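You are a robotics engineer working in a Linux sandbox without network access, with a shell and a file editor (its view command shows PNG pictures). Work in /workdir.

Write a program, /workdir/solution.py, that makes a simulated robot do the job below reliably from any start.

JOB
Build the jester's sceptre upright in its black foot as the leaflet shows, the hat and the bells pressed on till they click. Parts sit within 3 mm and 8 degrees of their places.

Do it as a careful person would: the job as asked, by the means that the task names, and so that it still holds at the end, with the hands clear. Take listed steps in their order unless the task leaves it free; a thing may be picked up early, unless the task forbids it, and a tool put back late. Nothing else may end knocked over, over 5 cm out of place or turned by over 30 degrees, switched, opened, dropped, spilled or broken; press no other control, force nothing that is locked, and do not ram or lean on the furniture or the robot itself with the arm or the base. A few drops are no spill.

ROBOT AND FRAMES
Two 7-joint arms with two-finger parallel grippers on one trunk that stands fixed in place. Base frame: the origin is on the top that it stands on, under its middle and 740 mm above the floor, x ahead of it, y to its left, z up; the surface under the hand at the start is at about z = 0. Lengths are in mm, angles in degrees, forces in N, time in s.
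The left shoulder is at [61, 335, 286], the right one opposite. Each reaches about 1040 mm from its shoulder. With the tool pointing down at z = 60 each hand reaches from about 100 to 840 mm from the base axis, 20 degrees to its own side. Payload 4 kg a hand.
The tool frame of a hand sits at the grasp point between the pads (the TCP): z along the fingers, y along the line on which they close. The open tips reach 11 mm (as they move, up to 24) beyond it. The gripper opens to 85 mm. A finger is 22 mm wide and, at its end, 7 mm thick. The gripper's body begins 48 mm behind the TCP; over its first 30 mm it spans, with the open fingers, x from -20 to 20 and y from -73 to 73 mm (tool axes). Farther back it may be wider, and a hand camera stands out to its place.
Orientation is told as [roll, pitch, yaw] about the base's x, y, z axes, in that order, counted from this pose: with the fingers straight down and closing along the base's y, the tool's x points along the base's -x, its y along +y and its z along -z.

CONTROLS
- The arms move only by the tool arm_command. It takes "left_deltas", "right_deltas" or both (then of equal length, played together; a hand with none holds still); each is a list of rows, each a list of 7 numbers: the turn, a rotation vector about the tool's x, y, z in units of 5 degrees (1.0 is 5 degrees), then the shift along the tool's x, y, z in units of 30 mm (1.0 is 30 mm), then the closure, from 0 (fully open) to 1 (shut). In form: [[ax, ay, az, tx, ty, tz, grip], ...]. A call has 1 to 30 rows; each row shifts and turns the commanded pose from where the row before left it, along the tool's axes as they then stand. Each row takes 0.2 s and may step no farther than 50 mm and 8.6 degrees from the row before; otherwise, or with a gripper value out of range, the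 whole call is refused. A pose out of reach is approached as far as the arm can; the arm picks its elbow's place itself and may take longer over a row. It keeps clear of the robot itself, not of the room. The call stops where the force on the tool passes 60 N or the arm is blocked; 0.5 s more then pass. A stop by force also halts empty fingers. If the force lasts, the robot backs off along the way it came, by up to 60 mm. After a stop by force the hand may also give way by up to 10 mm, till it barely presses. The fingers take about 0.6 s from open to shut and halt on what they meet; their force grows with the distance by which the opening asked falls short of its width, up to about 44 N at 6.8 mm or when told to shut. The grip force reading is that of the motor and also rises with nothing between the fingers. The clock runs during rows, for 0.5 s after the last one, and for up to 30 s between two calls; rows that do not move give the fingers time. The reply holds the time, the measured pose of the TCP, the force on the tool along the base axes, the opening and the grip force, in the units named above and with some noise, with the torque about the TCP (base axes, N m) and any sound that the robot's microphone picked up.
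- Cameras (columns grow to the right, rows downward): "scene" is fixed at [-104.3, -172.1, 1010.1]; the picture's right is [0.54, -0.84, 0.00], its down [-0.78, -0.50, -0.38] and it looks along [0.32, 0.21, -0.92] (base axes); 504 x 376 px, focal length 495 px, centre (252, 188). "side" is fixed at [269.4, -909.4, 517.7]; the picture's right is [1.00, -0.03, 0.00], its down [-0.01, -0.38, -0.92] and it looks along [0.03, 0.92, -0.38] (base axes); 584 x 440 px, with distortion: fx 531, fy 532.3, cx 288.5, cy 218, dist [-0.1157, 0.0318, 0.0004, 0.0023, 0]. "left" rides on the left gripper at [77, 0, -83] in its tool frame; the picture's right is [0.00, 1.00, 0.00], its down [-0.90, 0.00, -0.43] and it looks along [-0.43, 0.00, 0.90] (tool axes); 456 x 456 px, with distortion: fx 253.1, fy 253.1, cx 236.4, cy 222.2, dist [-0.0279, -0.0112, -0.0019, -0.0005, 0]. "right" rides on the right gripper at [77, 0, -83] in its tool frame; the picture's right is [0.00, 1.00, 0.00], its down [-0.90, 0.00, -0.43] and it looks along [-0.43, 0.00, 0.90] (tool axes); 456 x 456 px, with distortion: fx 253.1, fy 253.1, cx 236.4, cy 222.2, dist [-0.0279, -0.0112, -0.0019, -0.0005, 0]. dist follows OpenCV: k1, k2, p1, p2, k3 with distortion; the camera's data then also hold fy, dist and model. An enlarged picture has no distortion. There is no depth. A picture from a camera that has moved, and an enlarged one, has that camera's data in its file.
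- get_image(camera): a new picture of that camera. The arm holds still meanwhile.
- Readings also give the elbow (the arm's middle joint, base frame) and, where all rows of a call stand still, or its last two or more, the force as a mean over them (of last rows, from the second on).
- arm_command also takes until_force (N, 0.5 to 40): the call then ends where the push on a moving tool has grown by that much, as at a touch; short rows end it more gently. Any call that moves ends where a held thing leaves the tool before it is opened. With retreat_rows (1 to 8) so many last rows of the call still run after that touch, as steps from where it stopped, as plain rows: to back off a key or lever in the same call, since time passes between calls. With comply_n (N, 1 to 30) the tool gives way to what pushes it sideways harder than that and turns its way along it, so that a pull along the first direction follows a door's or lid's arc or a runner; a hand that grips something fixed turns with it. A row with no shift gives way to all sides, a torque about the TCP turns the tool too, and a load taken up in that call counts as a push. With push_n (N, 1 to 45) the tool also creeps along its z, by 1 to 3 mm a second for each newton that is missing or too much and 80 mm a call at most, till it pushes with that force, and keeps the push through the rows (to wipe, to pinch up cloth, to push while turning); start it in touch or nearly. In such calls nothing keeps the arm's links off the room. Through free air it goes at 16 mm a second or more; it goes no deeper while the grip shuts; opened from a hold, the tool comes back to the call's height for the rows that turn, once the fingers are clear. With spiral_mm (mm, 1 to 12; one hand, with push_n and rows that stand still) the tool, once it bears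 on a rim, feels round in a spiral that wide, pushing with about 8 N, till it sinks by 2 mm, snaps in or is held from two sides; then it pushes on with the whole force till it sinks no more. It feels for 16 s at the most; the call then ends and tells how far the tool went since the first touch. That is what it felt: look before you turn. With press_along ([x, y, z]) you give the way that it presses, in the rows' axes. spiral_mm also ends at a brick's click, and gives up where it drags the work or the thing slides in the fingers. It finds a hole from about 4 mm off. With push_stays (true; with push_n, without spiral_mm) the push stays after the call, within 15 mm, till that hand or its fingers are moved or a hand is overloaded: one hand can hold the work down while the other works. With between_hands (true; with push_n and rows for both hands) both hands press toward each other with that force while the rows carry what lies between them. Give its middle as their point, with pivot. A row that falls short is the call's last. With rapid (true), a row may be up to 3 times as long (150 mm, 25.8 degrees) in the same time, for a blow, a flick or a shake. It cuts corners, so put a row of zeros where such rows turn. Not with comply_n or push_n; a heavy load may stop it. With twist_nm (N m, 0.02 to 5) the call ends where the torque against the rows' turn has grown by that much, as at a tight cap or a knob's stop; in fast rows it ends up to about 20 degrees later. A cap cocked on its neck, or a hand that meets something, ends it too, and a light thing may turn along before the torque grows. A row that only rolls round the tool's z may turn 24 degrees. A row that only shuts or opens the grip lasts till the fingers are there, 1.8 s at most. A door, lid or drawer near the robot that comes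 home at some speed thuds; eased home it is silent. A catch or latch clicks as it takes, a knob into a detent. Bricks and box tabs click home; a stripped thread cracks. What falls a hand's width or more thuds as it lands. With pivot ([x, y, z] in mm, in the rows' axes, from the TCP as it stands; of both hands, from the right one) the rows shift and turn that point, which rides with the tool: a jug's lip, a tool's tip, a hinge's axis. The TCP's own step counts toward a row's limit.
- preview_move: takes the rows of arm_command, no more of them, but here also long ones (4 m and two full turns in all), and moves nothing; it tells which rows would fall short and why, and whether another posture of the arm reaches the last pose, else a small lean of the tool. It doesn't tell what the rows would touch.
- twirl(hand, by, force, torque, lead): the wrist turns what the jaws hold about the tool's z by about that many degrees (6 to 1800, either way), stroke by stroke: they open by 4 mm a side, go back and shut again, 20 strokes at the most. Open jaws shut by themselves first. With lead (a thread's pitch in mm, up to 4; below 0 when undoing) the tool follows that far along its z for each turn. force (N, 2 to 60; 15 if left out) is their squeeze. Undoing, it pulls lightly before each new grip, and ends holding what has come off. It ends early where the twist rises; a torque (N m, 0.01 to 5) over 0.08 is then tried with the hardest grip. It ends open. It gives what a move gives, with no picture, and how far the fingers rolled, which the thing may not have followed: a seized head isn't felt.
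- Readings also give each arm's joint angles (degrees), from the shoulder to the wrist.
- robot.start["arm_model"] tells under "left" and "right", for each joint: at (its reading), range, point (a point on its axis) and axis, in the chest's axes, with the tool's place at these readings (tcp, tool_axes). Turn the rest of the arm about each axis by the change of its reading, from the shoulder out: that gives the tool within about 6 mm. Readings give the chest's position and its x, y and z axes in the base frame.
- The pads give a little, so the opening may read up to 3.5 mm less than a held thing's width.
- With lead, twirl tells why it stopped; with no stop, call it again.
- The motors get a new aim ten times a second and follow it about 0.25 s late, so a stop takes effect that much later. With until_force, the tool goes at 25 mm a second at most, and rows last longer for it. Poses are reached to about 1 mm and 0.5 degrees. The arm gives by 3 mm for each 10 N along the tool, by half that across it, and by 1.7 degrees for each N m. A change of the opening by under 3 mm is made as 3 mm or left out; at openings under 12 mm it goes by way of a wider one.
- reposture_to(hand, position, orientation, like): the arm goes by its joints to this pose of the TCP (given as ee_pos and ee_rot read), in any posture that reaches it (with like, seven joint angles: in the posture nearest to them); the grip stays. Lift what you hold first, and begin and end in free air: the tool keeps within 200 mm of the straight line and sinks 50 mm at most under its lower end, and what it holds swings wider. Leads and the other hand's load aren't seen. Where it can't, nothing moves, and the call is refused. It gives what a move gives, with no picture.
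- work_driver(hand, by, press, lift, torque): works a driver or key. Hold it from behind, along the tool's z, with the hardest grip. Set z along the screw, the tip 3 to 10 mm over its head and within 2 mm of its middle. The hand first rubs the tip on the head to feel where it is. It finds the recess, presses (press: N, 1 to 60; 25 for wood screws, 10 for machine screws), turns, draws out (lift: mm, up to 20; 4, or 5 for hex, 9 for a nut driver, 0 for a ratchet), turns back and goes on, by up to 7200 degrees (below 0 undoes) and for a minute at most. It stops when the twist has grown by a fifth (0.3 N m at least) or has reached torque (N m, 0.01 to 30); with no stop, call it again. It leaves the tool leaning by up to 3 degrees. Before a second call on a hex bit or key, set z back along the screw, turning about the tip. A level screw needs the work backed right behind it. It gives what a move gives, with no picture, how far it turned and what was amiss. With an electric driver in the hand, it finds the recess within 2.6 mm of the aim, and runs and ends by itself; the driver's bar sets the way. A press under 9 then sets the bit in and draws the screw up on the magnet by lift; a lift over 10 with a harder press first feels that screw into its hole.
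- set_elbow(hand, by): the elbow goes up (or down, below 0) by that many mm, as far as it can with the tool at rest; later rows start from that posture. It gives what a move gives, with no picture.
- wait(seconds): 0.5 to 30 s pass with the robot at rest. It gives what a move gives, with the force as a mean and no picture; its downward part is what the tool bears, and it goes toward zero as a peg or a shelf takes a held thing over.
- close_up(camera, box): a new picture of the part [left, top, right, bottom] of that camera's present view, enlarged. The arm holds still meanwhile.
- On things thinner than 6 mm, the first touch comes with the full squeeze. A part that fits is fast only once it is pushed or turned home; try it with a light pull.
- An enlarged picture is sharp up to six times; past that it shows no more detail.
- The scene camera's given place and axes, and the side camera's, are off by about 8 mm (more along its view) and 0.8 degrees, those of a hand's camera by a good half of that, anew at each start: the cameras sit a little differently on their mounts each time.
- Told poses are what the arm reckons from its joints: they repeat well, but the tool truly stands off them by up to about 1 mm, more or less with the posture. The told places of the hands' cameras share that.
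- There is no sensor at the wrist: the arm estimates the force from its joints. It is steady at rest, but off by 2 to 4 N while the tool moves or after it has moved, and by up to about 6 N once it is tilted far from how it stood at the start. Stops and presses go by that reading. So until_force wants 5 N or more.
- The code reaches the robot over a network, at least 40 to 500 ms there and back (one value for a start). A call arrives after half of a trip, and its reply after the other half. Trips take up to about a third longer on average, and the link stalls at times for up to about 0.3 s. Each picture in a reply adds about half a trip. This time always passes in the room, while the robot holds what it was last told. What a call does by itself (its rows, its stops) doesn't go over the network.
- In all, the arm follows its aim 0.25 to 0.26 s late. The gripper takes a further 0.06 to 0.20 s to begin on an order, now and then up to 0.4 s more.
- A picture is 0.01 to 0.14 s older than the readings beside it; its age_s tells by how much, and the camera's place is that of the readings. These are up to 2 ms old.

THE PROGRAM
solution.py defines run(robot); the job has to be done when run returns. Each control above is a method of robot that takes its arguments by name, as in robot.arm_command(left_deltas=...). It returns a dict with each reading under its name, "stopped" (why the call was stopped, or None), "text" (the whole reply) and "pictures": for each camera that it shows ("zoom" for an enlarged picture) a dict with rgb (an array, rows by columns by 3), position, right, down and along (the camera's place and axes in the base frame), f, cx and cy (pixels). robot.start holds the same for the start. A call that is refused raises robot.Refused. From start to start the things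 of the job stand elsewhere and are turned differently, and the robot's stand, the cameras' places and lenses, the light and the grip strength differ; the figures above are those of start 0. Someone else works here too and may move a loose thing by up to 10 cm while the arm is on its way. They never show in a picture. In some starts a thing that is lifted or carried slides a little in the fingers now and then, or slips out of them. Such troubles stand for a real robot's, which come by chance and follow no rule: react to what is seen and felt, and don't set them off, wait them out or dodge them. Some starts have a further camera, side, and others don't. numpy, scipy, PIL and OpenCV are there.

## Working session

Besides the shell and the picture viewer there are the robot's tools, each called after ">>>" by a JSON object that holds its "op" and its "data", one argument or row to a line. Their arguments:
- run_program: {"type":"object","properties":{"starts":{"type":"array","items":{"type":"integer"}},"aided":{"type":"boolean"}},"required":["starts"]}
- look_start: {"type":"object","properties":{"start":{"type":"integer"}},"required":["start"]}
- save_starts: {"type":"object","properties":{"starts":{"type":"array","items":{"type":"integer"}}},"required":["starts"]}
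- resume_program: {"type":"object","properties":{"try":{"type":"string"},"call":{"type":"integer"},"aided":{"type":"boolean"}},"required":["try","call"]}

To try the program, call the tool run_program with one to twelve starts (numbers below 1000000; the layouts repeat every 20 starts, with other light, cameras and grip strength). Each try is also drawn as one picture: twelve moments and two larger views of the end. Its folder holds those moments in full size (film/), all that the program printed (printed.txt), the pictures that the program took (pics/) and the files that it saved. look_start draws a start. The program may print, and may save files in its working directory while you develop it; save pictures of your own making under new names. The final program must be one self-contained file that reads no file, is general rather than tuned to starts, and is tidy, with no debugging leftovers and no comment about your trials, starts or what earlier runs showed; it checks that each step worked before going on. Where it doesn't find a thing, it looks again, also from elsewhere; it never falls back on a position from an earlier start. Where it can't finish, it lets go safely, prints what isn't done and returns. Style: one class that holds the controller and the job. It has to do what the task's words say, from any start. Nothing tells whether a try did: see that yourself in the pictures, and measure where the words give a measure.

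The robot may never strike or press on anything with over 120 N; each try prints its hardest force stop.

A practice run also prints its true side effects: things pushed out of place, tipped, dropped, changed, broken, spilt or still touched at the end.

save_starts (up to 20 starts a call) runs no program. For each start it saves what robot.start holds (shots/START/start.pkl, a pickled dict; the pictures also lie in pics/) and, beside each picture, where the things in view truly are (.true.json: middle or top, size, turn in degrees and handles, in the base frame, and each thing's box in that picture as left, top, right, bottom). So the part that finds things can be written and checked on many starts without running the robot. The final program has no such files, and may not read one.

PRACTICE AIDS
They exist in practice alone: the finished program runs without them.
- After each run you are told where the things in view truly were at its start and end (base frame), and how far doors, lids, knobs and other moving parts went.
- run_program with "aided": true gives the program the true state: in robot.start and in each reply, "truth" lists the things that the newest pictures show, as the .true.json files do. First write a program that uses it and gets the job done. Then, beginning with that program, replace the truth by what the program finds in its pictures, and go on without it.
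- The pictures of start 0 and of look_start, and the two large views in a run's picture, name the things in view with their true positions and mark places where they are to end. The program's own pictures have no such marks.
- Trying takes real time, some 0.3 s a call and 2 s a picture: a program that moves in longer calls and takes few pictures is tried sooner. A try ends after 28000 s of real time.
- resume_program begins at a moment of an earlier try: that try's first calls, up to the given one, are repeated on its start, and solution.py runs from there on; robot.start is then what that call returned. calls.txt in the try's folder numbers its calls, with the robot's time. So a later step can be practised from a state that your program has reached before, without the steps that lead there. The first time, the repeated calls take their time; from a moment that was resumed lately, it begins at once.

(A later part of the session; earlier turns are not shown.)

>>> {"op": "run_program", "data": {
  "starts": [112,113,114,115,116,117,118,119,120,121,122,123],
  "aided": false
}}

```text
start 112: the program ran to its end; ended at 760 s after 553 calls; force stops 0; side effects: none; picture: runs/024_start112/film.png
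truly, at the start (base frame, mm): striped stick middle [318.0, -235.0, 117.0], turned -90.0 degrees; green bead middle [154.0, 88.0, 19.0], turned -117.0 degrees; yellow bead middle [224.0, 68.0, 19.0], turned 154.0 degrees; red bead middle [176.0, 170.0, 19.0], turned 54.0 degrees; large lilac ruff middle [308.0, 90.0, 23.0], turned -90.0 degrees; small pink ruff middle [298.0, 180.0, 23.0], turned -90.0 degrees; jester head middle [308.0, -20.0, 30.0], turned -90.0 degrees; jester hat middle [276.0, -203.0, 23.0], turned 81.0 degrees; gold bell middle [163.0, -132.0, 19.0], turned -76.0 degrees; gold bell middle [198.0, -106.0, 19.0], turned 114.0 degrees; gold bell middle [155.0, -200.0, 19.0], turned 47.0 degrees; sceptre leaflet middle [519.0, 12.0, 133.0], turned -94.0 degrees; teal painting t-shirt middle [470.0, -514.0, 36.0], its own corners (two of the hem, then the upper outer ends) [[549.0, -510.0, 5.0], [477.0, -518.0, 5.0], [421.0, -416.0, 5.0], [525.0, -591.0, 5.0]], the middle of its top edge [386.0, -491.0, 9.0], 20% lying open; shirt basket middle [473.0, -505.0, 45.0], turned 90.0 degrees; folded teal t-shirt middle [213.0, -555.0, 31.0], turned -89.0 degrees; sceptre work board middle [243.0, -20.0, 18.0], turned -90.0 degrees
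truly, at the end (base frame, mm): striped stick middle [198.0, -20.0, 123.0], turned -90.0 degrees; green bead middle [198.0, -19.0, 119.0], turned -115.0 degrees; yellow bead middle [198.0, -19.0, 134.0], turned 154.0 degrees; red bead middle [198.0, -20.0, 150.0], turned 49.0 degrees; large lilac ruff middle [198.0, -19.0, 162.0], turned -90.0 degrees; small pink ruff middle [198.0, -20.0, 169.0], turned -89.0 degrees; jester head middle [198.0, -19.0, 191.0], turned -88.0 degrees; jester hat middle [198.0, -20.0, 236.0], turned -90.0 degrees; gold bell middle [198.0, -20.0, 263.0], turned -77.0 degrees; gold bell middle [198.0, 20.0, 258.0], turned 114.0 degrees; gold bell middle [198.0, -60.0, 258.0], turned -12.0 degrees; folded teal t-shirt middle [213.0, -555.0, 31.0], turned -89.0 degrees; folded teal t-shirt middle [223.0, -551.0, 10.0], turned -91.0 degrees; red tape gun middle [87.0, -786.0, 29.0], turned 10.0 degrees; teal painting t-shirt middle [470.0, -514.0, 36.0], its own corners (two of the hem, then the upper outer ends) [[549.0, -510.0, 5.0], [477.0, -518.0, 5.0], [421.0, -416.0, 5.0], [525.0, -591.0, 5.0]], the middle of its top edge [386.0, -491.0, 9.0], 20% lying open; shirt basket middle [473.0, -505.0, 45.0], turned 90.0 degrees
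Trouble: the fingers missed the green bead
The sceptre is built.

start 113: the program ran to its end; ended at 785 s after 541 calls; force stops 0; side effects: none; picture: runs/024_start113/film.png
truly, at the start (base frame, mm): striped stick middle [418.0, -285.0, 117.0], turned -90.0 degrees; green bead middle [281.0, 54.0, 19.0], turned -126.0 degrees; yellow bead middle [321.0, 111.0, 19.0], turned 155.0 degrees; red bead middle [341.0, 67.0, 19.0], turned -90.0 degrees; large lilac ruff middle [408.0, 40.0, 23.0], turned -90.0 degrees; small pink ruff middle [398.0, 130.0, 23.0], turned -90.0 degrees; jester head middle [432.0, -40.0, 30.0], turned 101.0 degrees; jester hat middle [350.0, -187.0, 23.0], turned -108.0 degrees; gold bell middle [330.0, -276.0, 19.0], turned 89.0 degrees; gold bell middle [279.0, -171.0, 19.0], turned -61.0 degrees; gold bell middle [273.0, -278.0, 19.0], turned 57.0 degrees; sceptre leaflet middle [606.0, -17.0, 133.0], turned -95.0 degrees; teal painting t-shirt middle [570.0, -564.0, 36.0], its own corners (two of the hem, then the upper outer ends) [[649.0, -559.0, 5.0], [577.0, -568.0, 5.0], [521.0, -466.0, 5.0], [625.0, -641.0, 5.0]], the middle of its top edge [486.0, -541.0, 9.0], 20% lying open; shirt basket middle [573.0, -555.0, 45.0], turned 90.0 degrees; folded teal t-shirt middle [313.0, -605.0, 31.0], turned -89.0 degrees; sceptre work board middle [343.0, -70.0, 18.0], turned -90.0 degrees
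truly, at the end (base frame, mm): striped stick middle [298.0, -70.0, 123.0], turned -90.0 degrees; green bead middle [299.0, -70.0, 119.0], turned -125.0 degrees; yellow bead middle [299.0, -69.0, 134.0], turned 152.0 degrees; red bead middle [298.0, -69.0, 150.0], turned -96.0 degrees; large lilac ruff middle [298.0, -69.0, 162.0], turned -88.0 degrees; small pink ruff middle [298.0, -70.0, 169.0], turned -90.0 degrees; jester head middle [299.0, -70.0, 191.0], turned -89.0 degrees; jester hat middle [298.0, -70.0, 236.0], turned -90.0 degrees; gold bell middle [298.0, -110.0, 258.0], turned 89.0 degrees; gold bell middle [298.0, -70.0, 263.0], turned -61.0 degrees; gold bell middle [298.0, -30.0, 258.0], turned 58.0 degrees; folded teal t-shirt middle [313.0, -605.0, 31.0], turned -89.0 degrees; folded teal t-shirt middle [323.0, -601.0, 10.0], turned -91.0 degrees; red tape gun middle [187.0, -836.0, 29.0], turned 10.0 degrees; teal painting t-shirt middle [570.0, -564.0, 36.0], its own corners (two of the hem, then the upper outer ends) [[649.0, -559.0, 5.0], [577.0, -568.0, 5.0], [521.0, -466.0, 5.0], [625.0, -641.0, 5.0]], the middle of its top edge [486.0, -541.0, 9.0], 20% lying open
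The sceptre is built.

start 114: the program ran to its end; ended at 830 s after 600 calls; force stops 0; side effects: none; picture: runs/024_start114/film.png
truly, at the start (base frame, mm): striped stick middle [318.0, -335.0, 117.0], turned -90.0 degrees; green bead middle [169.0, -11.0, 19.0], turned 28.0 degrees; yellow bead middle [207.0, 72.0, 19.0], turned 60.0 degrees; red bead middle [241.0, 17.0, 19.0], turned -90.0 degrees; large lilac ruff middle [308.0, -10.0, 23.0], turned -90.0 degrees; small pink ruff middle [298.0, 80.0, 23.0], turned -90.0 degrees; jester head middle [323.0, -115.0, 30.0], turned 30.0 degrees; jester hat middle [310.0, -239.0, 23.0], turned -63.0 degrees; gold bell middle [239.0, -43.0, 19.0], turned -126.0 degrees; gold bell middle [247.0, -233.0, 19.0], turned 172.0 degrees; gold bell middle [188.0, -252.0, 19.0], turned -32.0 degrees; sceptre leaflet middle [514.0, -97.0, 133.0], turned -91.0 degrees; teal painting t-shirt middle [470.0, -614.0, 36.0], its own corners (two of the hem, then the upper outer ends) [[549.0, -610.0, 5.0], [477.0, -618.0, 5.0], [421.0, -516.0, 5.0], [525.0, -691.0, 5.0]], the middle of its top edge [386.0, -591.0, 9.0], 20% lying open; shirt basket middle [473.0, -605.0, 45.0], turned 90.0 degrees; folded teal t-shirt middle [213.0, -655.0, 31.0], turned -89.0 degrees; folded teal t-shirt middle [223.0, -651.0, 10.0], turned -91.0 degrees
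truly, at the end (base frame, mm): striped stick middle [198.0, -120.0, 123.0], turned -90.0 degrees; green bead middle [198.0, -120.0, 119.0], turned 26.0 degrees; yellow bead middle [198.0, -120.0, 134.0], turned 52.0 degrees; red bead middle [198.0, -120.0, 150.0], turned -87.0 degrees; large lilac ruff middle [198.0, -120.0, 162.0], turned -90.0 degrees; small pink ruff middle [198.0, -120.0, 169.0], turned -90.0 degrees; jester head middle [198.0, -120.0, 191.0], turned -89.0 degrees; jester hat middle [198.0, -120.0, 236.0], turned -90.0 degrees; gold bell middle [198.0, -160.0, 258.0], turned -111.0 degrees; gold bell middle [198.0, -80.0, 258.0], turned 172.0 degrees; gold bell middle [198.0, -120.0, 263.0], turned -32.0 degrees; folded teal t-shirt middle [213.0, -655.0, 31.0], turned -89.0 degrees; folded teal t-shirt middle [223.0, -651.0, 10.0], turned -91.0 degrees; teal painting t-shirt middle [470.0, -614.0, 36.0], its own corners (two of the hem, then the upper outer ends) [[549.0, -610.0, 5.0], [477.0, -618.0, 5.0], [421.0, -516.0, 5.0], [525.0, -691.0, 5.0]], the middle of its top edge [386.0, -591.0, 9.0], 20% lying open; shirt basket middle [473.0, -605.0, 45.0], turned 90.0 degrees; red tape gun middle [87.0, -886.0, 29.0], turned 10.0 degrees
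Trouble: the hat slipped out of the fingers
The sceptre is built.

start 115: the program ran to its end; ended at 800 s after 533 calls; force stops 0; side effects: none; picture: runs/024_start115/film.png
truly, at the start (base frame, mm): striped stick middle [418.0, -335.0, 117.0], turned -90.0 degrees; green bead middle [381.0, -71.0, 19.0], turned -8.0 degrees; yellow bead middle [315.0, 71.0, 19.0], turned -36.0 degrees; red bead middle [341.0, 17.0, 19.0], turned -90.0 degrees; large lilac ruff middle [408.0, -10.0, 23.0], turned -90.0 degrees; small pink ruff middle [398.0, 80.0, 23.0], turned -90.0 degrees; jester head middle [408.0, -120.0, 30.0], turned -90.0 degrees; jester hat middle [427.0, -213.0, 23.0], turned 34.0 degrees; gold bell middle [255.0, -299.0, 19.0], turned 57.0 degrees; gold bell middle [340.0, -264.0, 19.0], turned -77.0 degrees; gold bell middle [305.0, -303.0, 19.0], turned 26.0 degrees; sceptre leaflet middle [617.0, -122.0, 133.0], turned -86.0 degrees; teal painting t-shirt middle [570.0, -614.0, 36.0], its own corners (two of the hem, then the upper outer ends) [[649.0, -609.0, 5.0], [577.0, -618.0, 5.0], [521.0, -516.0, 5.0], [625.0, -691.0, 5.0]], the middle of its top edge [486.0, -591.0, 9.0], 20% lying open; shirt basket middle [573.0, -605.0, 45.0], turned 90.0 degrees; folded teal t-shirt middle [313.0, -655.0, 31.0], turned -89.0 degrees; folded teal t-shirt middle [323.0, -651.0, 10.0], turned -91.0 degrees
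truly, at the end (base frame, mm): striped stick middle [298.0, -120.0, 123.0], turned -90.0 degrees; green bead middle [298.0, -120.0, 119.0], turned -15.0 degrees; yellow bead middle [298.0, -120.0, 134.0], turned -15.0 degrees; red bead middle [298.0, -120.0, 150.0], turned -91.0 degrees; large lilac ruff middle [298.0, -120.0, 162.0], turned -90.0 degrees; small pink ruff middle [299.0, -120.0, 169.0], turned -90.0 degrees; jester head middle [298.0, -119.0, 191.0], turned -90.0 degrees; jester hat middle [298.0, -120.0, 237.0], turned -90.0 degrees; gold bell middle [298.0, -80.0, 259.0], turned -2.0 degrees; gold bell middle [298.0, -160.0, 259.0], turned -122.0 degrees; gold bell middle [298.0, -120.0, 264.0], turned 27.0 degrees; folded teal t-shirt middle [313.0, -655.0, 31.0], turned -89.0 degrees; folded teal t-shirt middle [323.0, -651.0, 10.0], turned -91.0 degrees; red tape gun middle [187.0, -886.0, 29.0], turned 10.0 degrees; teal painting t-shirt middle [570.0, -614.0, 36.0], its own corners (two of the hem, then the upper outer ends) [[649.0, -609.0, 5.0], [577.0, -618.0, 5.0], [521.0, -516.0, 5.0], [625.0, -691.0, 5.0]], the middle of its top edge [486.0, -591.0, 9.0], 20% lying open; shirt basket middle [573.0, -605.0, 45.0], turned 90.0 degrees
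The sceptre is built.

start 116: the program ran to its end; ended at 750 s after 536 calls; force stops 0; side effects: none; picture: runs/024_start116/film.png
truly, at the start (base frame, mm): striped stick middle [418.0, -285.0, 117.0], turned -90.0 degrees; green bead middle [263.0, 37.0, 19.0], turned -55.0 degrees; yellow bead middle [275.0, 127.0, 19.0], turned 14.0 degrees; red bead middle [344.0, 39.0, 19.0], turned -55.0 degrees; large lilac ruff middle [408.0, 40.0, 23.0], turned -90.0 degrees; small pink ruff middle [398.0, 130.0, 23.0], turned -90.0 degrees; jester head middle [408.0, -70.0, 30.0], turned -90.0 degrees; jester hat middle [381.0, -157.0, 23.0], turned -86.0 degrees; gold bell middle [286.0, -218.0, 19.0], turned 25.0 degrees; gold bell middle [344.0, -205.0, 19.0], turned -115.0 degrees; gold bell middle [253.0, -277.0, 19.0], turned 17.0 degrees; sceptre leaflet middle [632.0, -109.0, 133.0], turned -90.0 degrees; teal painting t-shirt middle [570.0, -564.0, 36.0], its own corners (two of the hem, then the upper outer ends) [[649.0, -559.0, 5.0], [577.0, -568.0, 5.0], [521.0, -466.0, 5.0], [625.0, -641.0, 5.0]], the middle of its top edge [486.0, -541.0, 9.0], 20% lying open; shirt basket middle [573.0, -555.0, 45.0], turned 90.0 degrees; folded teal t-shirt middle [313.0, -605.0, 31.0], turned -89.0 degrees; sceptre work board middle [343.0, -70.0, 18.0], turned -90.0 degrees
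truly, at the end (base frame, mm): striped stick middle [298.0, -70.0, 123.0], turned -90.0 degrees; green bead middle [298.0, -70.0, 119.0], turned -53.0 degrees; yellow bead middle [298.0, -70.0, 134.0], turned 21.0 degrees; red bead middle [298.0, -70.0, 150.0], turned -59.0 degrees; large lilac ruff middle [298.0, -70.0, 162.0], turned -93.0 degrees; small pink ruff middle [298.0, -70.0, 169.0], turned -89.0 degrees; jester head middle [298.0, -70.0, 191.0], turned -90.0 degrees; jester hat middle [298.0, -70.0, 236.0], turned -89.0 degrees; gold bell middle [299.0, -110.0, 258.0], turned 86.0 degrees; gold bell middle [298.0, -70.0, 263.0], turned -115.0 degrees; gold bell middle [298.0, -30.0, 258.0], turned 47.0 degrees; folded teal t-shirt middle [313.0, -605.0, 31.0], turned -89.0 degrees; folded teal t-shirt middle [323.0, -601.0, 10.0], turned -91.0 degrees; red tape gun middle [187.0, -836.0, 29.0], turned 10.0 degrees; teal painting t-shirt middle [570.0, -564.0, 36.0], its own corners (two of the hem, then the upper outer ends) [[649.0, -559.0, 5.0], [577.0, -568.0, 5.0], [521.0, -466.0, 5.0], [625.0, -641.0, 5.0]], the middle of its top edge [486.0, -541.0, 9.0], 20% lying open
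The sceptre is built.

start 117: the program ran to its end; ended at 747 s after 551 calls; force stops 0; side effects: none; picture: runs/024_start117/film.png
truly, at the start (base frame, mm): striped stick middle [418.0, -235.0, 117.0], turned -90.0 degrees; green bead middle [391.0, 10.0, 19.0], turned 85.0 degrees; yellow bead middle [288.0, 150.0, 19.0], turned -90.0 degrees; red bead middle [341.0, 117.0, 19.0], turned -90.0 degrees; large lilac ruff middle [408.0, 90.0, 23.0], turned -90.0 degrees; small pink ruff middle [398.0, 180.0, 23.0], turned -90.0 degrees; jester head middle [421.0, -54.0, 30.0], turned 31.0 degrees; jester hat middle [419.0, -142.0, 23.0], turned -7.0 degrees; gold bell middle [279.0, 189.0, 19.0], turned 127.0 degrees; gold bell middle [378.0, -220.0, 19.0], turned 103.0 degrees; gold bell middle [341.0, -104.0, 19.0], turned 62.0 degrees; sceptre leaflet middle [606.0, -69.0, 133.0], turned -93.0 degrees; sceptre work board middle [343.0, -20.0, 18.0], turned -90.0 degrees; iron foot middle [298.0, -20.0, 26.0], turned -90.0 degrees
truly, at the end (base frame, mm): striped stick middle [298.0, -20.0, 123.0], turned -90.0 degrees; green bead middle [298.0, -20.0, 119.0], turned 86.0 degrees; yellow bead middle [298.0, -19.0, 134.0], turned -80.0 degrees; red bead middle [298.0, -19.0, 150.0], turned -84.0 degrees; large lilac ruff middle [298.0, -19.0, 162.0], turned -90.0 degrees; small pink ruff middle [298.0, -20.0, 169.0], turned -91.0 degrees; jester head middle [298.0, -19.0, 191.0], turned -91.0 degrees; jester hat middle [298.0, -20.0, 236.0], turned -90.0 degrees; gold bell middle [298.0, -60.0, 258.0], turned 81.0 degrees; gold bell middle [298.0, -20.0, 263.0], turned 104.0 degrees; gold bell middle [298.0, 20.0, 258.0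], turned 47.0 degrees; folded teal t-shirt middle [313.0, -555.0, 31.0], turned -89.0 degrees; folded teal t-shirt middle [323.0, -551.0, 10.0], turned -91.0 degrees; red tape gun middle [187.0, -786.0, 29.0], turned 10.0 degrees
The sceptre is built.

start 118: the program ran to its end; ended at 624 s after 318 calls; force stops 0; side effects: none; picture: runs/024_start118/film.png
truly, at the start (base frame, mm): striped stick middle [418.0, -385.0, 117.0], turned -90.0 degrees; green bead middle [338.0, -292.0, 19.0], turned -66.0 degrees; yellow bead middle [312.0, 19.0, 19.0], turned 125.0 degrees; red bead middle [263.0, 5.0, 19.0], turned 24.0 degrees; large lilac ruff middle [408.0, -60.0, 23.0], turned -90.0 degrees; small pink ruff middle [398.0, 30.0, 23.0], turned -90.0 degrees; jester head middle [272.0, -270.0, 30.0], turned -81.0 degrees; jester hat middle [334.0, -378.0, 23.0], turned 112.0 degrees; gold bell middle [433.0, -283.0, 19.0], turned 74.0 degrees; gold bell middle [377.0, -115.0, 19.0], turned -41.0 degrees; gold bell middle [259.0, -371.0, 19.0], turned -171.0 degrees; teal painting t-shirt middle [570.0, -664.0, 36.0], its own corners (two of the hem, then the upper outer ends) [[649.0, -660.0, 5.0], [577.0, -668.0, 5.0], [521.0, -566.0, 5.0], [625.0, -741.0, 5.0]], the middle of its top edge [486.0, -641.0, 9.0], 20% lying open; shirt basket middle [573.0, -655.0, 45.0], turned 90.0 degrees; folded teal t-shirt middle [313.0, -705.0, 31.0], turned -89.0 degrees; folded teal t-shirt middle [323.0, -701.0, 10.0], turned -91.0 degrees; sceptre leaflet middle [621.0, -233.0, 133.0], turned -89.0 degrees
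truly, at the end (base frame, mm): striped stick middle [418.0, -385.0, 117.0], turned -90.0 degrees; green bead middle [338.0, -292.0, 19.0], turned -66.0 degrees; yellow bead middle [312.0, 19.0, 19.0], turned 125.0 degrees; red bead middle [263.0, 5.0, 19.0], turned 24.0 degrees; large lilac ruff middle [408.0, -60.0, 23.0], turned -90.0 degrees; small pink ruff middle [398.0, 30.0, 23.0], turned -90.0 degrees; jester head middle [272.0, -270.0, 30.0], turned -81.0 degrees; jester hat middle [334.0, -378.0, 23.0], turned 112.0 degrees; gold bell middle [433.0, -283.0, 19.0], turned 74.0 degrees; gold bell middle [377.0, -115.0, 19.0], turned -41.0 degrees; gold bell middle [259.0, -371.0, 19.0], turned -171.0 degrees; folded teal t-shirt middle [313.0, -705.0, 31.0], turned -89.0 degrees; folded teal t-shirt middle [323.0, -701.0, 10.0], turned -91.0 degrees; teal painting t-shirt middle [570.0, -664.0, 36.0], its own corners (two of the hem, then the upper outer ends) [[649.0, -660.0, 5.0], [577.0, -668.0, 5.0], [521.0, -566.0, 5.0], [625.0, -741.0, 5.0]], the middle of its top edge [486.0, -641.0, 9.0], 20% lying open; red tape gun middle [187.0, -936.0, 29.0], turned 10.0 degrees; shirt basket middle [573.0, -655.0, 45.0], turned 90.0 degrees
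Trouble: the right camera does not see the foot
Trouble: the right camera does not see the foot
Trouble: the right camera does not see the foot
Trouble: the right camera does not see the foot
Trouble: the right camera does not see the foot
Trouble: the right camera does not see the foot
Not done: stick, green bead, yellow bead, red bead, lilac ruff, pink ruff, head, hat, bell 1, bell 2, bell 3

start 119: the program ran to its end; ended at 899 s after 559 calls; force stops 0; side effects: none; picture: runs/024_start119/film.png
truly, at the start (base frame, mm): striped stick middle [418.0, -335.0, 117.0], turned -90.0 degrees; green bead middle [268.0, 66.0, 19.0], turned -162.0 degrees; yellow bead middle [403.0, -193.0, 19.0], turned -112.0 degrees; red bead middle [341.0, 17.0, 19.0], turned -90.0 degrees; large lilac ruff middle [408.0, -10.0, 23.0], turned -90.0 degrees; small pink ruff middle [398.0, 80.0, 23.0], turned -90.0 degrees; jester head middle [396.0, -131.0, 30.0], turned -2.0 degrees; jester hat middle [409.0, -261.0, 23.0], turned -10.0 degrees; gold bell middle [353.0, -40.0, 19.0], turned 143.0 degrees; gold bell middle [253.0, -197.0, 19.0], turned -142.0 degrees; gold bell middle [352.0, -330.0, 19.0], turned 117.0 degrees; sceptre leaflet middle [629.0, -101.0, 133.0], turned -90.0 degrees; sceptre work board middle [343.0, -120.0, 18.0], turned -90.0 degrees; iron foot middle [298.0, -120.0, 26.0], turned -90.0 degrees; teal painting t-shirt middle [570.0, -614.0, 36.0], its own corners (two of the hem, then the upper outer ends) [[649.0, -609.0, 5.0], [577.0, -618.0, 5.0], [521.0, -516.0, 5.0], [625.0, -691.0, 5.0]], the middle of its top edge [486.0, -591.0, 9.0], 20% lying open; shirt basket middle [573.0, -605.0, 45.0], turned 90.0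 degrees
truly, at the end (base frame, mm): striped stick middle [298.0, -120.0, 123.0], turned -90.0 degrees; green bead middle [298.0, -120.0, 119.0], turned -158.0 degrees; yellow bead middle [299.0, -120.0, 134.0], turned -123.0 degrees; red bead middle [298.0, -120.0, 150.0], turned -81.0 degrees; large lilac ruff middle [298.0, -119.0, 162.0], turned -90.0 degrees; small pink ruff middle [299.0, -120.0, 169.0], turned -91.0 degrees; jester head middle [298.0, -119.0, 191.0], turned -90.0 degrees; jester hat middle [298.0, -120.0, 236.0], turned -90.0 degrees; gold bell middle [298.0, -160.0, 258.0], turned 129.0 degrees; gold bell middle [298.0, -80.0, 258.0], turned -127.0 degrees; gold bell middle [298.0, -120.0, 263.0], turned 119.0 degrees; folded teal t-shirt middle [313.0, -655.0, 31.0], turned -89.0 degrees; folded teal t-shirt middle [323.0, -651.0, 10.0], turned -91.0 degrees; red tape gun middle [187.0, -886.0, 29.0], turned 10.0 degrees; teal painting t-shirt middle [570.0, -614.0, 36.0], its own corners (two of the hem, then the upper outer ends) [[649.0, -609.0, 5.0], [577.0, -618.0, 5.0], [521.0, -516.0, 5.0], [625.0, -691.0, 5.0]], the middle of its top edge [486.0, -591.0, 9.0], 20% lying open; shirt basket middle [573.0, -605.0, 45.0], turned 90.0 degrees
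The sceptre is built.

start 120: the program ran to its end; ended at 750 s after 544 calls; force stops 0; side effects: none; picture: runs/024_start120/film.png
truly, at the start (base frame, mm): striped stick middle [318.0, -235.0, 117.0], turned -90.0 degrees; green bead middle [196.0, 65.0, 19.0], turned 165.0 degrees; yellow bead middle [160.0, 186.0, 19.0], turned -79.0 degrees; red bead middle [194.0, 142.0, 19.0], turned 164.0 degrees; large lilac ruff middle [308.0, 90.0, 23.0], turned -90.0 degrees; small pink ruff middle [298.0, 180.0, 23.0], turned -90.0 degrees; jester head middle [292.0, 8.0, 30.0], turned 12.0 degrees; jester hat middle [329.0, -134.0, 23.0], turned -26.0 degrees; gold bell middle [241.0, -200.0, 19.0], turned 63.0 degrees; gold bell middle [278.0, -46.0, 19.0], turned 77.0 degrees; gold bell middle [170.0, -134.0, 19.0], turned 135.0 degrees; sceptre leaflet middle [510.0, -103.0, 133.0], turned -92.0 degrees; teal painting t-shirt middle [470.0, -514.0, 36.0], its own corners (two of the hem, then the upper outer ends) [[549.0, -510.0, 5.0], [477.0, -518.0, 5.0], [421.0, -416.0, 5.0], [525.0, -591.0, 5.0]], the middle of its top edge [386.0, -491.0, 9.0], 20% lying open; shirt basket middle [473.0, -505.0, 45.0], turned 90.0 degrees; sceptre work board middle [243.0, -20.0, 18.0], turned -90.0 degrees; iron foot middle [198.0, -20.0, 26.0], turned -90.0 degrees
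truly, at the end (base frame, mm): striped stick middle [198.0, -20.0, 123.0], turned -90.0 degrees; green bead middle [198.0, -20.0, 119.0], turned 156.0 degrees; yellow bead middle [198.0, -20.0, 134.0], turned -77.0 degrees; red bead middle [198.0, -19.0, 150.0], turned 161.0 degrees; large lilac ruff middle [198.0, -20.0, 162.0], turned -90.0 degrees; small pink ruff middle [198.0, -20.0, 169.0], turned -90.0 degrees; jester head middle [198.0, -20.0, 191.0], turned -89.0 degrees; jester hat middle [198.0, -20.0, 236.0], turned -90.0 degrees; gold bell middle [198.0, -60.0, 258.0], turned 124.0 degrees; gold bell middle [198.0, 20.0, 258.0], turned 17.0 degrees; gold bell middle [198.0, -20.0, 263.0], turned 135.0 degrees; folded teal t-shirt middle [213.0, -555.0, 31.0], turned -89.0 degrees; folded teal t-shirt middle [223.0, -551.0, 10.0], turned -91.0 degrees; red tape gun middle [87.0, -786.0, 29.0], turned 10.0 degrees; teal painting t-shirt middle [470.0, -514.0, 36.0], its own corners (two of the hem, then the upper outer ends) [[549.0, -510.0, 5.0], [477.0, -518.0, 5.0], [421.0, -416.0, 5.0], [525.0, -591.0, 5.0]], the middle of its top edge [386.0, -491.0, 9.0], 20% lying open; shirt basket middle [473.0, -505.0, 45.0], turned 90.0 degrees
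The sceptre is built.

start 121: the program ran to its end; ended at 736 s after 549 calls; force stops 0; side effects: none; picture: runs/024_start121/film.png
truly, at the start (base frame, mm): striped stick middle [418.0, -285.0, 117.0], turned -90.0 degrees; green bead middle [260.0, 15.0, 19.0], turned -145.0 degrees; yellow bead middle [298.0, 128.0, 19.0], turned 81.0 degrees; red bead middle [341.0, 67.0, 19.0], turned -90.0 degrees; large lilac ruff middle [408.0, 40.0, 23.0], turned -90.0 degrees; small pink ruff middle [398.0, 130.0, 23.0], turned -90.0 degrees; jester head middle [421.0, -58.0, 30.0], turned -143.0 degrees; jester hat middle [388.0, -185.0, 36.0], turned -90.0 degrees; gold bell middle [331.0, -207.0, 19.0], turned -13.0 degrees; gold bell middle [430.0, -152.0, 19.0], turned 110.0 degrees; gold bell middle [342.0, -253.0, 19.0], turned -60.0 degrees; sceptre leaflet middle [623.0, -76.0, 133.0], turned -92.0 degrees; teal painting t-shirt middle [570.0, -564.0, 36.0], its own corners (two of the hem, then the upper outer ends) [[649.0, -559.0, 5.0], [577.0, -568.0, 5.0], [521.0, -466.0, 5.0], [625.0, -641.0, 5.0]], the middle of its top edge [486.0, -541.0, 9.0], 20% lying open; shirt basket middle [573.0, -555.0, 45.0], turned 90.0 degrees; sceptre work board middle [343.0, -70.0, 18.0], turned -90.0 degrees; iron foot middle [298.0, -70.0, 26.0], turned -90.0 degrees
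truly, at the end (base frame, mm): striped stick middle [298.0, -70.0, 123.0], turned -90.0 degrees; green bead middle [298.0, -70.0, 119.0], turned -141.0 degrees; yellow bead middle [298.0, -70.0, 134.0], turned 75.0 degrees; red bead middle [299.0, -70.0, 150.0], turned -89.0 degrees; large lilac ruff middle [298.0, -69.0, 162.0], turned -94.0 degrees; small pink ruff middle [298.0, -69.0, 169.0], turned -89.0 degrees; jester head middle [298.0, -69.0, 191.0], turned -89.0 degrees; jester hat middle [298.0, -70.0, 236.0], turned -89.0 degrees; gold bell middle [297.0, -30.0, 258.0], turned -43.0 degrees; gold bell middle [299.0, -110.0, 258.0], turned 114.0 degrees; gold bell middle [298.0, -70.0, 263.0], turned -58.0 degrees; folded teal t-shirt middle [313.0, -605.0, 31.0], turned -89.0 degrees; folded teal t-shirt middle [323.0, -601.0, 10.0], turned -91.0 degrees; red tape gun middle [187.0, -836.0, 29.0], turned 10.0 degrees; teal painting t-shirt middle [570.0, -564.0, 36.0], its own corners (two of the hem, then the upper outer ends) [[649.0, -559.0, 5.0], [577.0, -568.0, 5.0], [521.0, -466.0, 5.0], [625.0, -641.0, 5.0]], the middle of its top edge [486.0, -541.0, 9.0], 20% lying open
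Trouble: the fingers missed the bell 3
The sceptre is built.

start 122: the program ran to its end; ended at 819 s after 534 calls; force stops 0; side effects: none; picture: runs/024_start122/film.png
truly, at the start (base frame, mm): striped stick middle [418.0, -235.0, 117.0], turned -90.0 degrees; green bead middle [332.0, 165.0, 19.0], turned 49.0 degrees; yellow bead middle [284.0, 84.0, 19.0], turned -127.0 degrees; red bead middle [277.0, 177.0, 19.0], turned -67.0 degrees; large lilac ruff middle [408.0, 90.0, 23.0], turned -90.0 degrees; small pink ruff middle [398.0, 180.0, 23.0], turned -90.0 degrees; jester head middle [422.0, -31.0, 30.0], turned 175.0 degrees; jester hat middle [388.0, -135.0, 36.0], turned -90.0 degrees; gold bell middle [346.0, -118.0, 19.0], turned -133.0 degrees; gold bell middle [271.0, -203.0, 19.0], turned 160.0 degrees; gold bell middle [360.0, -216.0, 19.0], turned 24.0 degrees; sceptre leaflet middle [610.0, -49.0, 133.0], turned -86.0 degrees; sceptre work board middle [343.0, -20.0, 18.0], turned -90.0 degrees; iron foot middle [298.0, -20.0, 26.0], turned -90.0 degrees; teal painting t-shirt middle [570.0, -514.0, 36.0], its own corners (two of the hem, then the upper outer ends) [[649.0, -509.0, 5.0], [577.0, -518.0, 5.0], [521.0, -416.0, 5.0], [625.0, -591.0, 5.0]], the middle of its top edge [486.0, -491.0, 9.0], 20% lying open; shirt basket middle [573.0, -505.0, 45.0], turned 90.0 degrees
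truly, at the end (base frame, mm): striped stick middle [298.0, -20.0, 123.0], turned -90.0 degrees; green bead middle [298.0, -19.0, 119.0], turned 54.0 degrees; yellow bead middle [298.0, -20.0, 134.0], turned -130.0 degrees; red bead middle [298.0, -20.0, 150.0], turned -65.0 degrees; large lilac ruff middle [298.0, -20.0, 162.0], turned -90.0 degrees; small pink ruff middle [298.0, -20.0, 169.0], turned -90.0 degrees; jester head middle [298.0, -20.0, 191.0], turned -90.0 degrees; jester hat middle [298.0, -20.0, 236.0], turned -90.0 degrees; gold bell middle [298.0, -60.0, 258.0], turned -58.0 degrees; gold bell middle [298.0, 20.0, 258.0], turned 99.0 degrees; gold bell middle [298.0, -20.0, 263.0], turned 24.0 degrees; folded teal t-shirt middle [313.0, -555.0, 31.0], turned -89.0 degrees; folded teal t-shirt middle [323.0, -551.0, 10.0], turned -91.0 degrees; red tape gun middle [187.0, -786.0, 29.0], turned 10.0 degrees
The sceptre is built.

start 123: the program ran to its end; ended at 866 s after 537 calls; force stops 0; side effects: none; picture: runs/024_start123/film.png
truly, at the start (base frame, mm): striped stick middle [418.0, -185.0, 117.0], turned -90.0 degrees; green bead middle [340.0, 113.0, 19.0], turned 179.0 degrees; yellow bead middle [262.0, 138.0, 19.0], turned -103.0 degrees; red bead middle [341.0, 167.0, 19.0], turned -90.0 degrees; large lilac ruff middle [408.0, 140.0, 23.0], turned -90.0 degrees; small pink ruff middle [398.0, 230.0, 23.0], turned -90.0 degrees; jester head middle [402.0, -9.0, 30.0], turned -30.0 degrees; jester hat middle [258.0, -170.0, 23.0], turned 172.0 degrees; gold bell middle [377.0, -74.0, 19.0], turned 124.0 degrees; gold bell middle [417.0, -140.0, 19.0], turned -165.0 degrees; gold bell middle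 [340.0, -180.0, 19.0], turned 97.0 degrees; sceptre leaflet middle [606.0, -14.0, 133.0], turned -86.0 degrees; sceptre work board middle [343.0, 30.0, 18.0], turned -90.0 degrees; iron foot middle [298.0, 30.0, 26.0], turned -90.0 degrees; teal painting t-shirt middle [570.0, -464.0, 36.0], its own corners (two of the hem, then the upper outer ends) [[649.0, -460.0, 5.0], [577.0, -468.0, 5.0], [521.0, -366.0, 5.0], [625.0, -541.0, 5.0]], the middle of its top edge [486.0, -441.0, 9.0], 20% lying open; shirt basket middle [573.0, -455.0, 45.0], turned 90.0 degrees
truly, at the end (base frame, mm): striped stick middle [298.0, 30.0, 123.0], turned -90.0 degrees; green bead middle [298.0, 30.0, 119.0], turned 177.0 degrees; yellow bead middle [298.0, 30.0, 134.0], turned -112.0 degrees; red bead middle [298.0, 30.0, 150.0], turned -80.0 degrees; large lilac ruff middle [298.0, 30.0, 162.0], turned -88.0 degrees; small pink ruff middle [298.0, 30.0, 169.0], turned -89.0 degrees; jester head middle [298.0, 30.0, 191.0], turned -88.0 degrees; jester hat middle [298.0, 30.0, 237.0], turned -90.0 degrees; gold bell middle [298.0, -10.0, 259.0], turned 122.0 degrees; gold bell middle [298.0, 70.0, 259.0], turned -164.0 degrees; gold bell middle [298.0, 30.0, 264.0], turned 97.0 degrees; red tape gun middle [187.0, -736.0, 29.0], turned 10.0 degrees; folded teal t-shirt middle [313.0, -505.0, 31.0], turned -89.0 degrees; folded teal t-shirt middle [323.0, -501.0, 10.0], turned -91.0 degrees; brown carton left top flap middle [278.0, -910.0, 8.0], turned to 0.0 degrees (shut 90.0, open 0.0)
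truly, parts that move: brown carton left top flap turns from 90 (shut) to 0 (open) degrees: 0 at the start, 0 to 0 on the way, 0 at the end
The sceptre is built.
```

```bash
cd /workdir; ls runs/024_start118 runs/024_start118/pics | head -60; cat runs/024_start118/printed.txt; cat src/d_vision.py
```

```text
runs/024_start118:
calls.txt
film
film.png
pics
printed.txt
solution.py

runs/024_start118/pics:
000_left.json
000_left.png
000_right.json
000_right.png
000_scene.json
000_scene.png
000_side.json
000_side.png
014_right.json
014_right.png
018_zoom.json
018_zoom.png
026_zoom.json
026_zoom.png
030_zoom.json
030_zoom.png
034_zoom.json
034_zoom.png
039_zoom.json
039_zoom.png
044_zoom.json
044_zoom.png
055_zoom.json
055_zoom.png
065_zoom.json
065_zoom.png
068_zoom.json
068_zoom.png
074_zoom.json
074_zoom.png
077_zoom.json
077_zoom.png
086_right.json
086_right.png
090_zoom.json
090_zoom.png
100_zoom.json
100_zoom.png
103_zoom.json
103_zoom.png
107_zoom.json
107_zoom.png
111_zoom.json
111_zoom.png
116_zoom.json
116_zoom.png
125_zoom.json
125_zoom.png
128_zoom.json
128_zoom.png
131_zoom.json
Trouble: the right camera does not see the foot
Trouble: the right camera does not see the foot
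Trouble: the right camera does not see the foot
Trouble: the right camera does not see the foot
Trouble: the right camera does not see the foot
Trouble: the right camera does not see the foot
Not done: stick, green bead, yellow bead, red bead, lilac ruff, pink ruff, head, hat, bell 1, bell 2, bell 3
    # ---- Pictures ----

    def view(self, camera, picture):
        """A picture with its camera's told pose and lens, and the tool's pose at that moment."""
        pose = frame(picture["position"])
        axes = np.transpose([picture[key] for key in ("right", "down", "along")])
        pose[:3, :3] = Rotation.from_matrix(axes).as_matrix()
        tool = pose @ inverse(MOUNT)
        change = (tool - self.tool(camera))[:3, 3]
        self.offset[camera] += change
        self.aim[camera] = moved(self.aim[camera], change)
        return SimpleNamespace(
            camera=camera, rgb=picture["rgb"], pose=pose, tool=tool, gap=self.gap(camera), slopes=None, colours=None,
            focal=np.array([picture["f"], picture.get("fy", picture["f"])]),
            centre=np.array([picture["cx"], picture["cy"]]) - 0.5,
            lens=np.array(picture.get("dist", np.zeros(5))), size=np.array(picture["rgb"].shape[1::-1]))

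    def eye(self, view):
        """The camera's pose as calibrated."""
        return view.pose @ self.correction[view.camera]

    def project(self, view, points, eye=None):
        local = apply(inverse(self.eye(view) if eye is None else eye), points)
        x, y = np.moveaxis(np.clip(local[..., :2] / np.maximum(local[..., 2:], 1), -1.3, 1.3), -1, 0)
        k1, k2, p1, p2, k3 = view.lens
        r2 = x * x + y * y
        radial = 1 + r2 * (k1 + r2 * (k2 + r2 * k3))
        return np.stack([x * radial + 2 * p1 * x * y + p2 * (r2 + 2 * x * x),
                         y * radial + 2 * p2 * x * y + p1 * (r2 + 2 * y * y)], -1) * view.focal + view.centre

    def in_sight(self, view, points, margin=3):
        """Which points are in the picture and not behind the camera's own gripper."""
        pixels = self.project(view, points)
        seen = np.all((pixels > margin) & (pixels < view.size - 1 - margin), -1)
        origin = apply(inverse(view.tool), self.eye(view)[:3, 3])
        rays = apply(inverse(view.tool), points) - origin + 1e-9
        for low, high in gripper_boxes(view.gap)[:9]:
            a, b = (low - 0.5 - origin) / rays, (high + 0.5 - origin) / rays
            enter, leave = np.minimum(a, b).max(-1), np.maximum(a, b).min(-1)
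            seen &= (enter > leave) | (enter > 1) | (leave < 0)
        return seen

    def picture(self, camera):
        picture = self.robot.get_image(camera=camera)["pictures"][camera]
        return self.view(camera, picture)

    def close_up(self, camera, points, margin):
        """An enlarged picture of these points with so many mm round them."""
        whole, points = self.cameras[camera], np.atleast_2d(points)
        eye = self.tool(camera) @ MOUNT @ self.correction[camera]
        pixels = self.project(whole, points, eye)
        half = np.ptp(pixels, axis=0).max() / 2 + margin * whole.focal[0] / apply(inverse(eye), points)[:, 2].min()
        half = np.clip(half, whole.size.min() / 12, whole.size.min() / 2 - 1)
        middle = np.clip((pixels.min(0) + pixels.max(0)) / 2, half, whole.size - half)
        reply = self.robot.close_up(camera=camera, box=[int(v) for v in (*(middle - half), *(middle + half))])
        return self.view(camera, reply["pictures"]["zoom"])

    def picture_of(self, camera, name, pose, margin=12):
        balls = self.balls(name, pose)
        return self.close_up(camera, balls[:, :3], balls[:, 3].max() + margin)

    def look_at(self, hand, point, away, span=25.0, like=None):
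        """Brings a hand's camera about so far away from a point, to see it and a span round it."""
        eye, mount = point + away, MOUNT @ self.correction[hand]
        limit = np.tan(np.radians(40) - np.arctan(span / length(away)))
        start = yaw_of((self.aim[hand] if like is None else like) @ DOWN)
        sideways = heading(bearing(eye - self.stand(hand)) - 90)
        shifts = [np.zeros(3), 70 * UP, *(way * heading(angle) + rise * UP for angle in range(0, 360, 60)
                                          for way, rise in ((35, 0), (75, 0), (75, 90)))]
        poses, costs = [], []
        for lean, turn in product((0, 15, -15), range(-180, 180, 15)):
            pose = frame(turn=lean * sideways) @ upright(yaw=start + turn) @ DOWN
            camera = pose @ mount
            for shift in shifts:
                x, y, z = (point - eye - shift) @ camera[:3, :3]
                if abs(x) < limit * z and -limit * z < y < 0.06 * z:
                    poses.append(moved(pose, eye + shift - camera[:3, 3]))
                    costs.append(abs(turn) / 10 + abs(lean) * 2 + length(shift))
        self.travel(hand, self.easiest(hand, poses, costs))

    # ---- Fitting a part's outline to pictures ----

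    @staticmethod
    def slopes(view):
        """The picture's colour gradients as a structure tensor (xx, yy, xy)."""
        if view.slopes is None:
            rgb = view.rgb.astype(np.float32)
            lab = cv2.cvtColor(rgb / max(np.percentile(rgb, 97) * 1.3, 150, rgb.max()), cv2.COLOR_RGB2Lab)
            lab = cv2.GaussianBlur(lab * np.float32([1, 1.6, 1.6]), (0, 0), 1.1)
            dx, dy = (cv2.Sobel(lab, cv2.CV_32F, 1 - k, k, scale=1 / 8) for k in (0, 1))
            view.slopes = np.dstack([(dx * dx).sum(2), (dy * dy).sum(2), (dx * dy).sum(2)])
        return view.slopes

    def trace(self, view, name, pose):
        """The part's visible outline: points in its own frame, their pixels and the normals there."""
        lines = outline(SHAPES[name], apply(inverse(pose), self.eye(view)[:3, 3]))
        lines = lines[self.in_sight(view, apply(pose, lines[:, :3]))]
        pixels = self.project(view, apply(pose, lines[:, :3]))
        along = unit(self.project(view, apply(pose, lines[:, :3] + 0.1 * lines[:, 3:])) - pixels)
        return lines[:, :3], pixels, along[:, ::-1] * (1, -1)

    def agreement(self, view, pixels, normals):
        """How well the picture's edges at these pixels run across the normals, from -1 to 1."""
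        xx, yy, xy = np.moveaxis(cv2.GaussianBlur(self.slopes(view), (0, 0), 1.0), 2, 0)
        grain = cv2.GaussianBlur(np.dstack([xx - yy, 2 * xy]) / (xx + yy + 1.0)[..., None], (0, 0), 1.5)
        found = cv2.remap(grain, np.float32(pixels), None, cv2.INTER_NEAREST)
        nx, ny = np.moveaxis(normals, -1, 0)
        return found[..., 0] * (nx * nx - ny * ny) + found[..., 1] * 2 * nx * ny

    def best_shift(self, view, pixels, normals, reach):
        """The shift in pixels that lays an outline on the most edges that run its way."""
        steps = np.arange(-int(reach / 2), int(reach / 2) + 1) * 2
        shifts = np.stack(np.meshgrid(steps, steps), -1).reshape(-1, 2)
        scores = self.agreement(view, shifts[:, None] + pixels, normals).sum(1)
        return shifts[np.argmax(scores * (1 - 0.1 * (length(shifts) / reach) ** 2))]

    def nearest_edges(self, view, pixels, normals, reach):
        """How far along its normal each outline point finds an edge, and how clear that is (0 to 1)."""
        steps = np.arange(-reach - 1, reach + 2)
        spots = np.float32(pixels[:, None] + steps[:, None] * normals[:, None])
        xx, yy, xy = np.moveaxis(cv2.remap(self.slopes(view), spots, None, cv2.INTER_LINEAR), 2, 0)
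        nx, ny = normals.T[..., None]
        across = nx * nx * xx + ny * ny * yy + 2 * nx * ny * xy
        strength = np.sqrt(np.maximum(across - 2 * (xx + yy - across), 0))
        before, here, after = strength[:, :-2], strength[:, 1:-1], strength[:, 2:]
        clarity = here ** 2 / (here ** 2 + 1.0) * (here > before) * (here >= after)
        offset = steps[1:-1] + 0.5 * (after - before) / np.maximum(2 * here - before - after, 1e-6)
        best = np.argmax(clarity * np.exp(-0.5 * (steps[1:-1] / reach) ** 2), 1)
        pick = np.arange(len(pixels)), best
        return np.clip(offset[pick], -reach, reach), clarity[pick]

    def align(self, name, pose, views, play, slack=8.0, axes=np.eye(3)):
        """Fits a part's pose to its edges in the views; gives it with the share of its outline found.

        play is how far the pose may be off along and about the three axes, slack how far to search.
        """
        start, middle = pose, apply(pose, SHAPES[name].middle)
        spread, state, score = np.maximum(play, 1e-4), np.zeros(6), 0.0

        def unpack(values):
            shift, turn = np.reshape(values * spread, (2, 3)) @ axes.T
            return moved(turned(start, turn, middle), shift)

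        def misses(values):
            placed = unpack(values)
            return np.concatenate([((self.project(view, apply(placed, points)) - goals) * normals).sum(1)
                                   for view, points, goals, normals, _ in matches])

        for reach in (0, 10, 6, 4, 3, 2):
            matches = []
            for view in views:
                points, pixels, normals = self.trace(view, name, pose)
                if len(points) < 10:
                    continue
                if reach:
                    offsets, clarity = self.nearest_edges(view, pixels, normals, reach)
                    goals = pixels + offsets[:, None] * normals
                else:
                    scale = view.focal[0] / length(middle - self.eye(view)[:3, 3])
                    goals = pixels + self.best_shift(view, pixels, normals, np.clip(slack * scale, 2, 120))
                    clarity = np.ones(len(points))
                matches.append((view, points, goals, normals, clarity))
            if not matches:
                return start, 0.0
            clarity = np.concatenate([match[4] for match in matches])
            for _ in range(4):
                miss = misses(state)
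                slope = np.transpose([(misses(state + nudge) - miss) / nudge.max() for nudge in np.diag(0.01 / spread)])
                weight = 0.2 * clarity / (1 + (miss / (0.4 * reach or 100)) ** 2) ** 2 / (reach or 20)
                state -= np.linalg.solve(slope.T * weight @ slope + np.eye(6), slope.T @ (weight * miss) + state)
            score = np.mean((clarity > 0.25) & (np.abs(misses(state)) < 1.3))
            pose = unpack(state)
        return pose, score

    def align_turned(self, name, pose, turns, *fit):
        """The best of several fits, begun with the part turned about its hole by each of these angles."""
        fits = [self.align(name, pose @ upright(yaw=turn), *fit) for turn in turns]
        return fits[np.argmax([score - abs(turn) / 1000 for (_, score), turn in zip(fits, turns)])]

    def calibrate(self, hand):
        """Finds how the hand's camera really sits, and the foot's place, from views round the foot."""
        socket, sightings = frame(FOOT_HEIGHT * UP), []
        middle = (self.places["foot"] @ socket)[:3, 3]
        for turn, aside, height in ((90, 0, 270), (90, 70, 155), (180, 0, 155), (270, 70, 155), (270, 0, 270)):
            yaw = bearing(middle - self.stand(hand)) + turn
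            self.look_at(hand, middle, height * UP - aside * heading(yaw), like=upright(yaw=yaw) @ DOWN)
            view = self.picture_of(hand, "foot", self.places["foot"], 6)
            pose, score = self.align("foot", self.places["foot"], [view], (9, 9, 5, 0.5, 0.5, 3), 22)
            if score > 0.5:
                sightings.append((view.pose, inverse(self.eye(view)) @ pose @ socket))
        if len(sightings) < 3:
            raise RuntimeError(f"the {hand} camera does not see the foot")

        def unpack(values):
            return frame(values[:3], values[3:6]), upright((*values[6:8], BOARD_TOP), values[8])

        def misses(values):
            correction, foot = unpack(values)
            errors = np.array([inverse(foot @ socket) @ camera @ correction @ seen for camera, seen in sightings])
            return np.r_[(errors[:, :3, 3] / (0.4, 0.4, 0.7)).ravel(), (turn_of(errors) / (1, 1, 0.3)).ravel(),
                         values[:3] / 5, values[3:6] / 0.3]

        best = optimize.least_squares(misses, np.r_[np.zeros(6), self.places["foot"][:2, 3], 0], loss="soft_l1")
        self.correction[hand], self.places["foot"] = unpack(best.x)
        self.calibrated.add(hand)
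```

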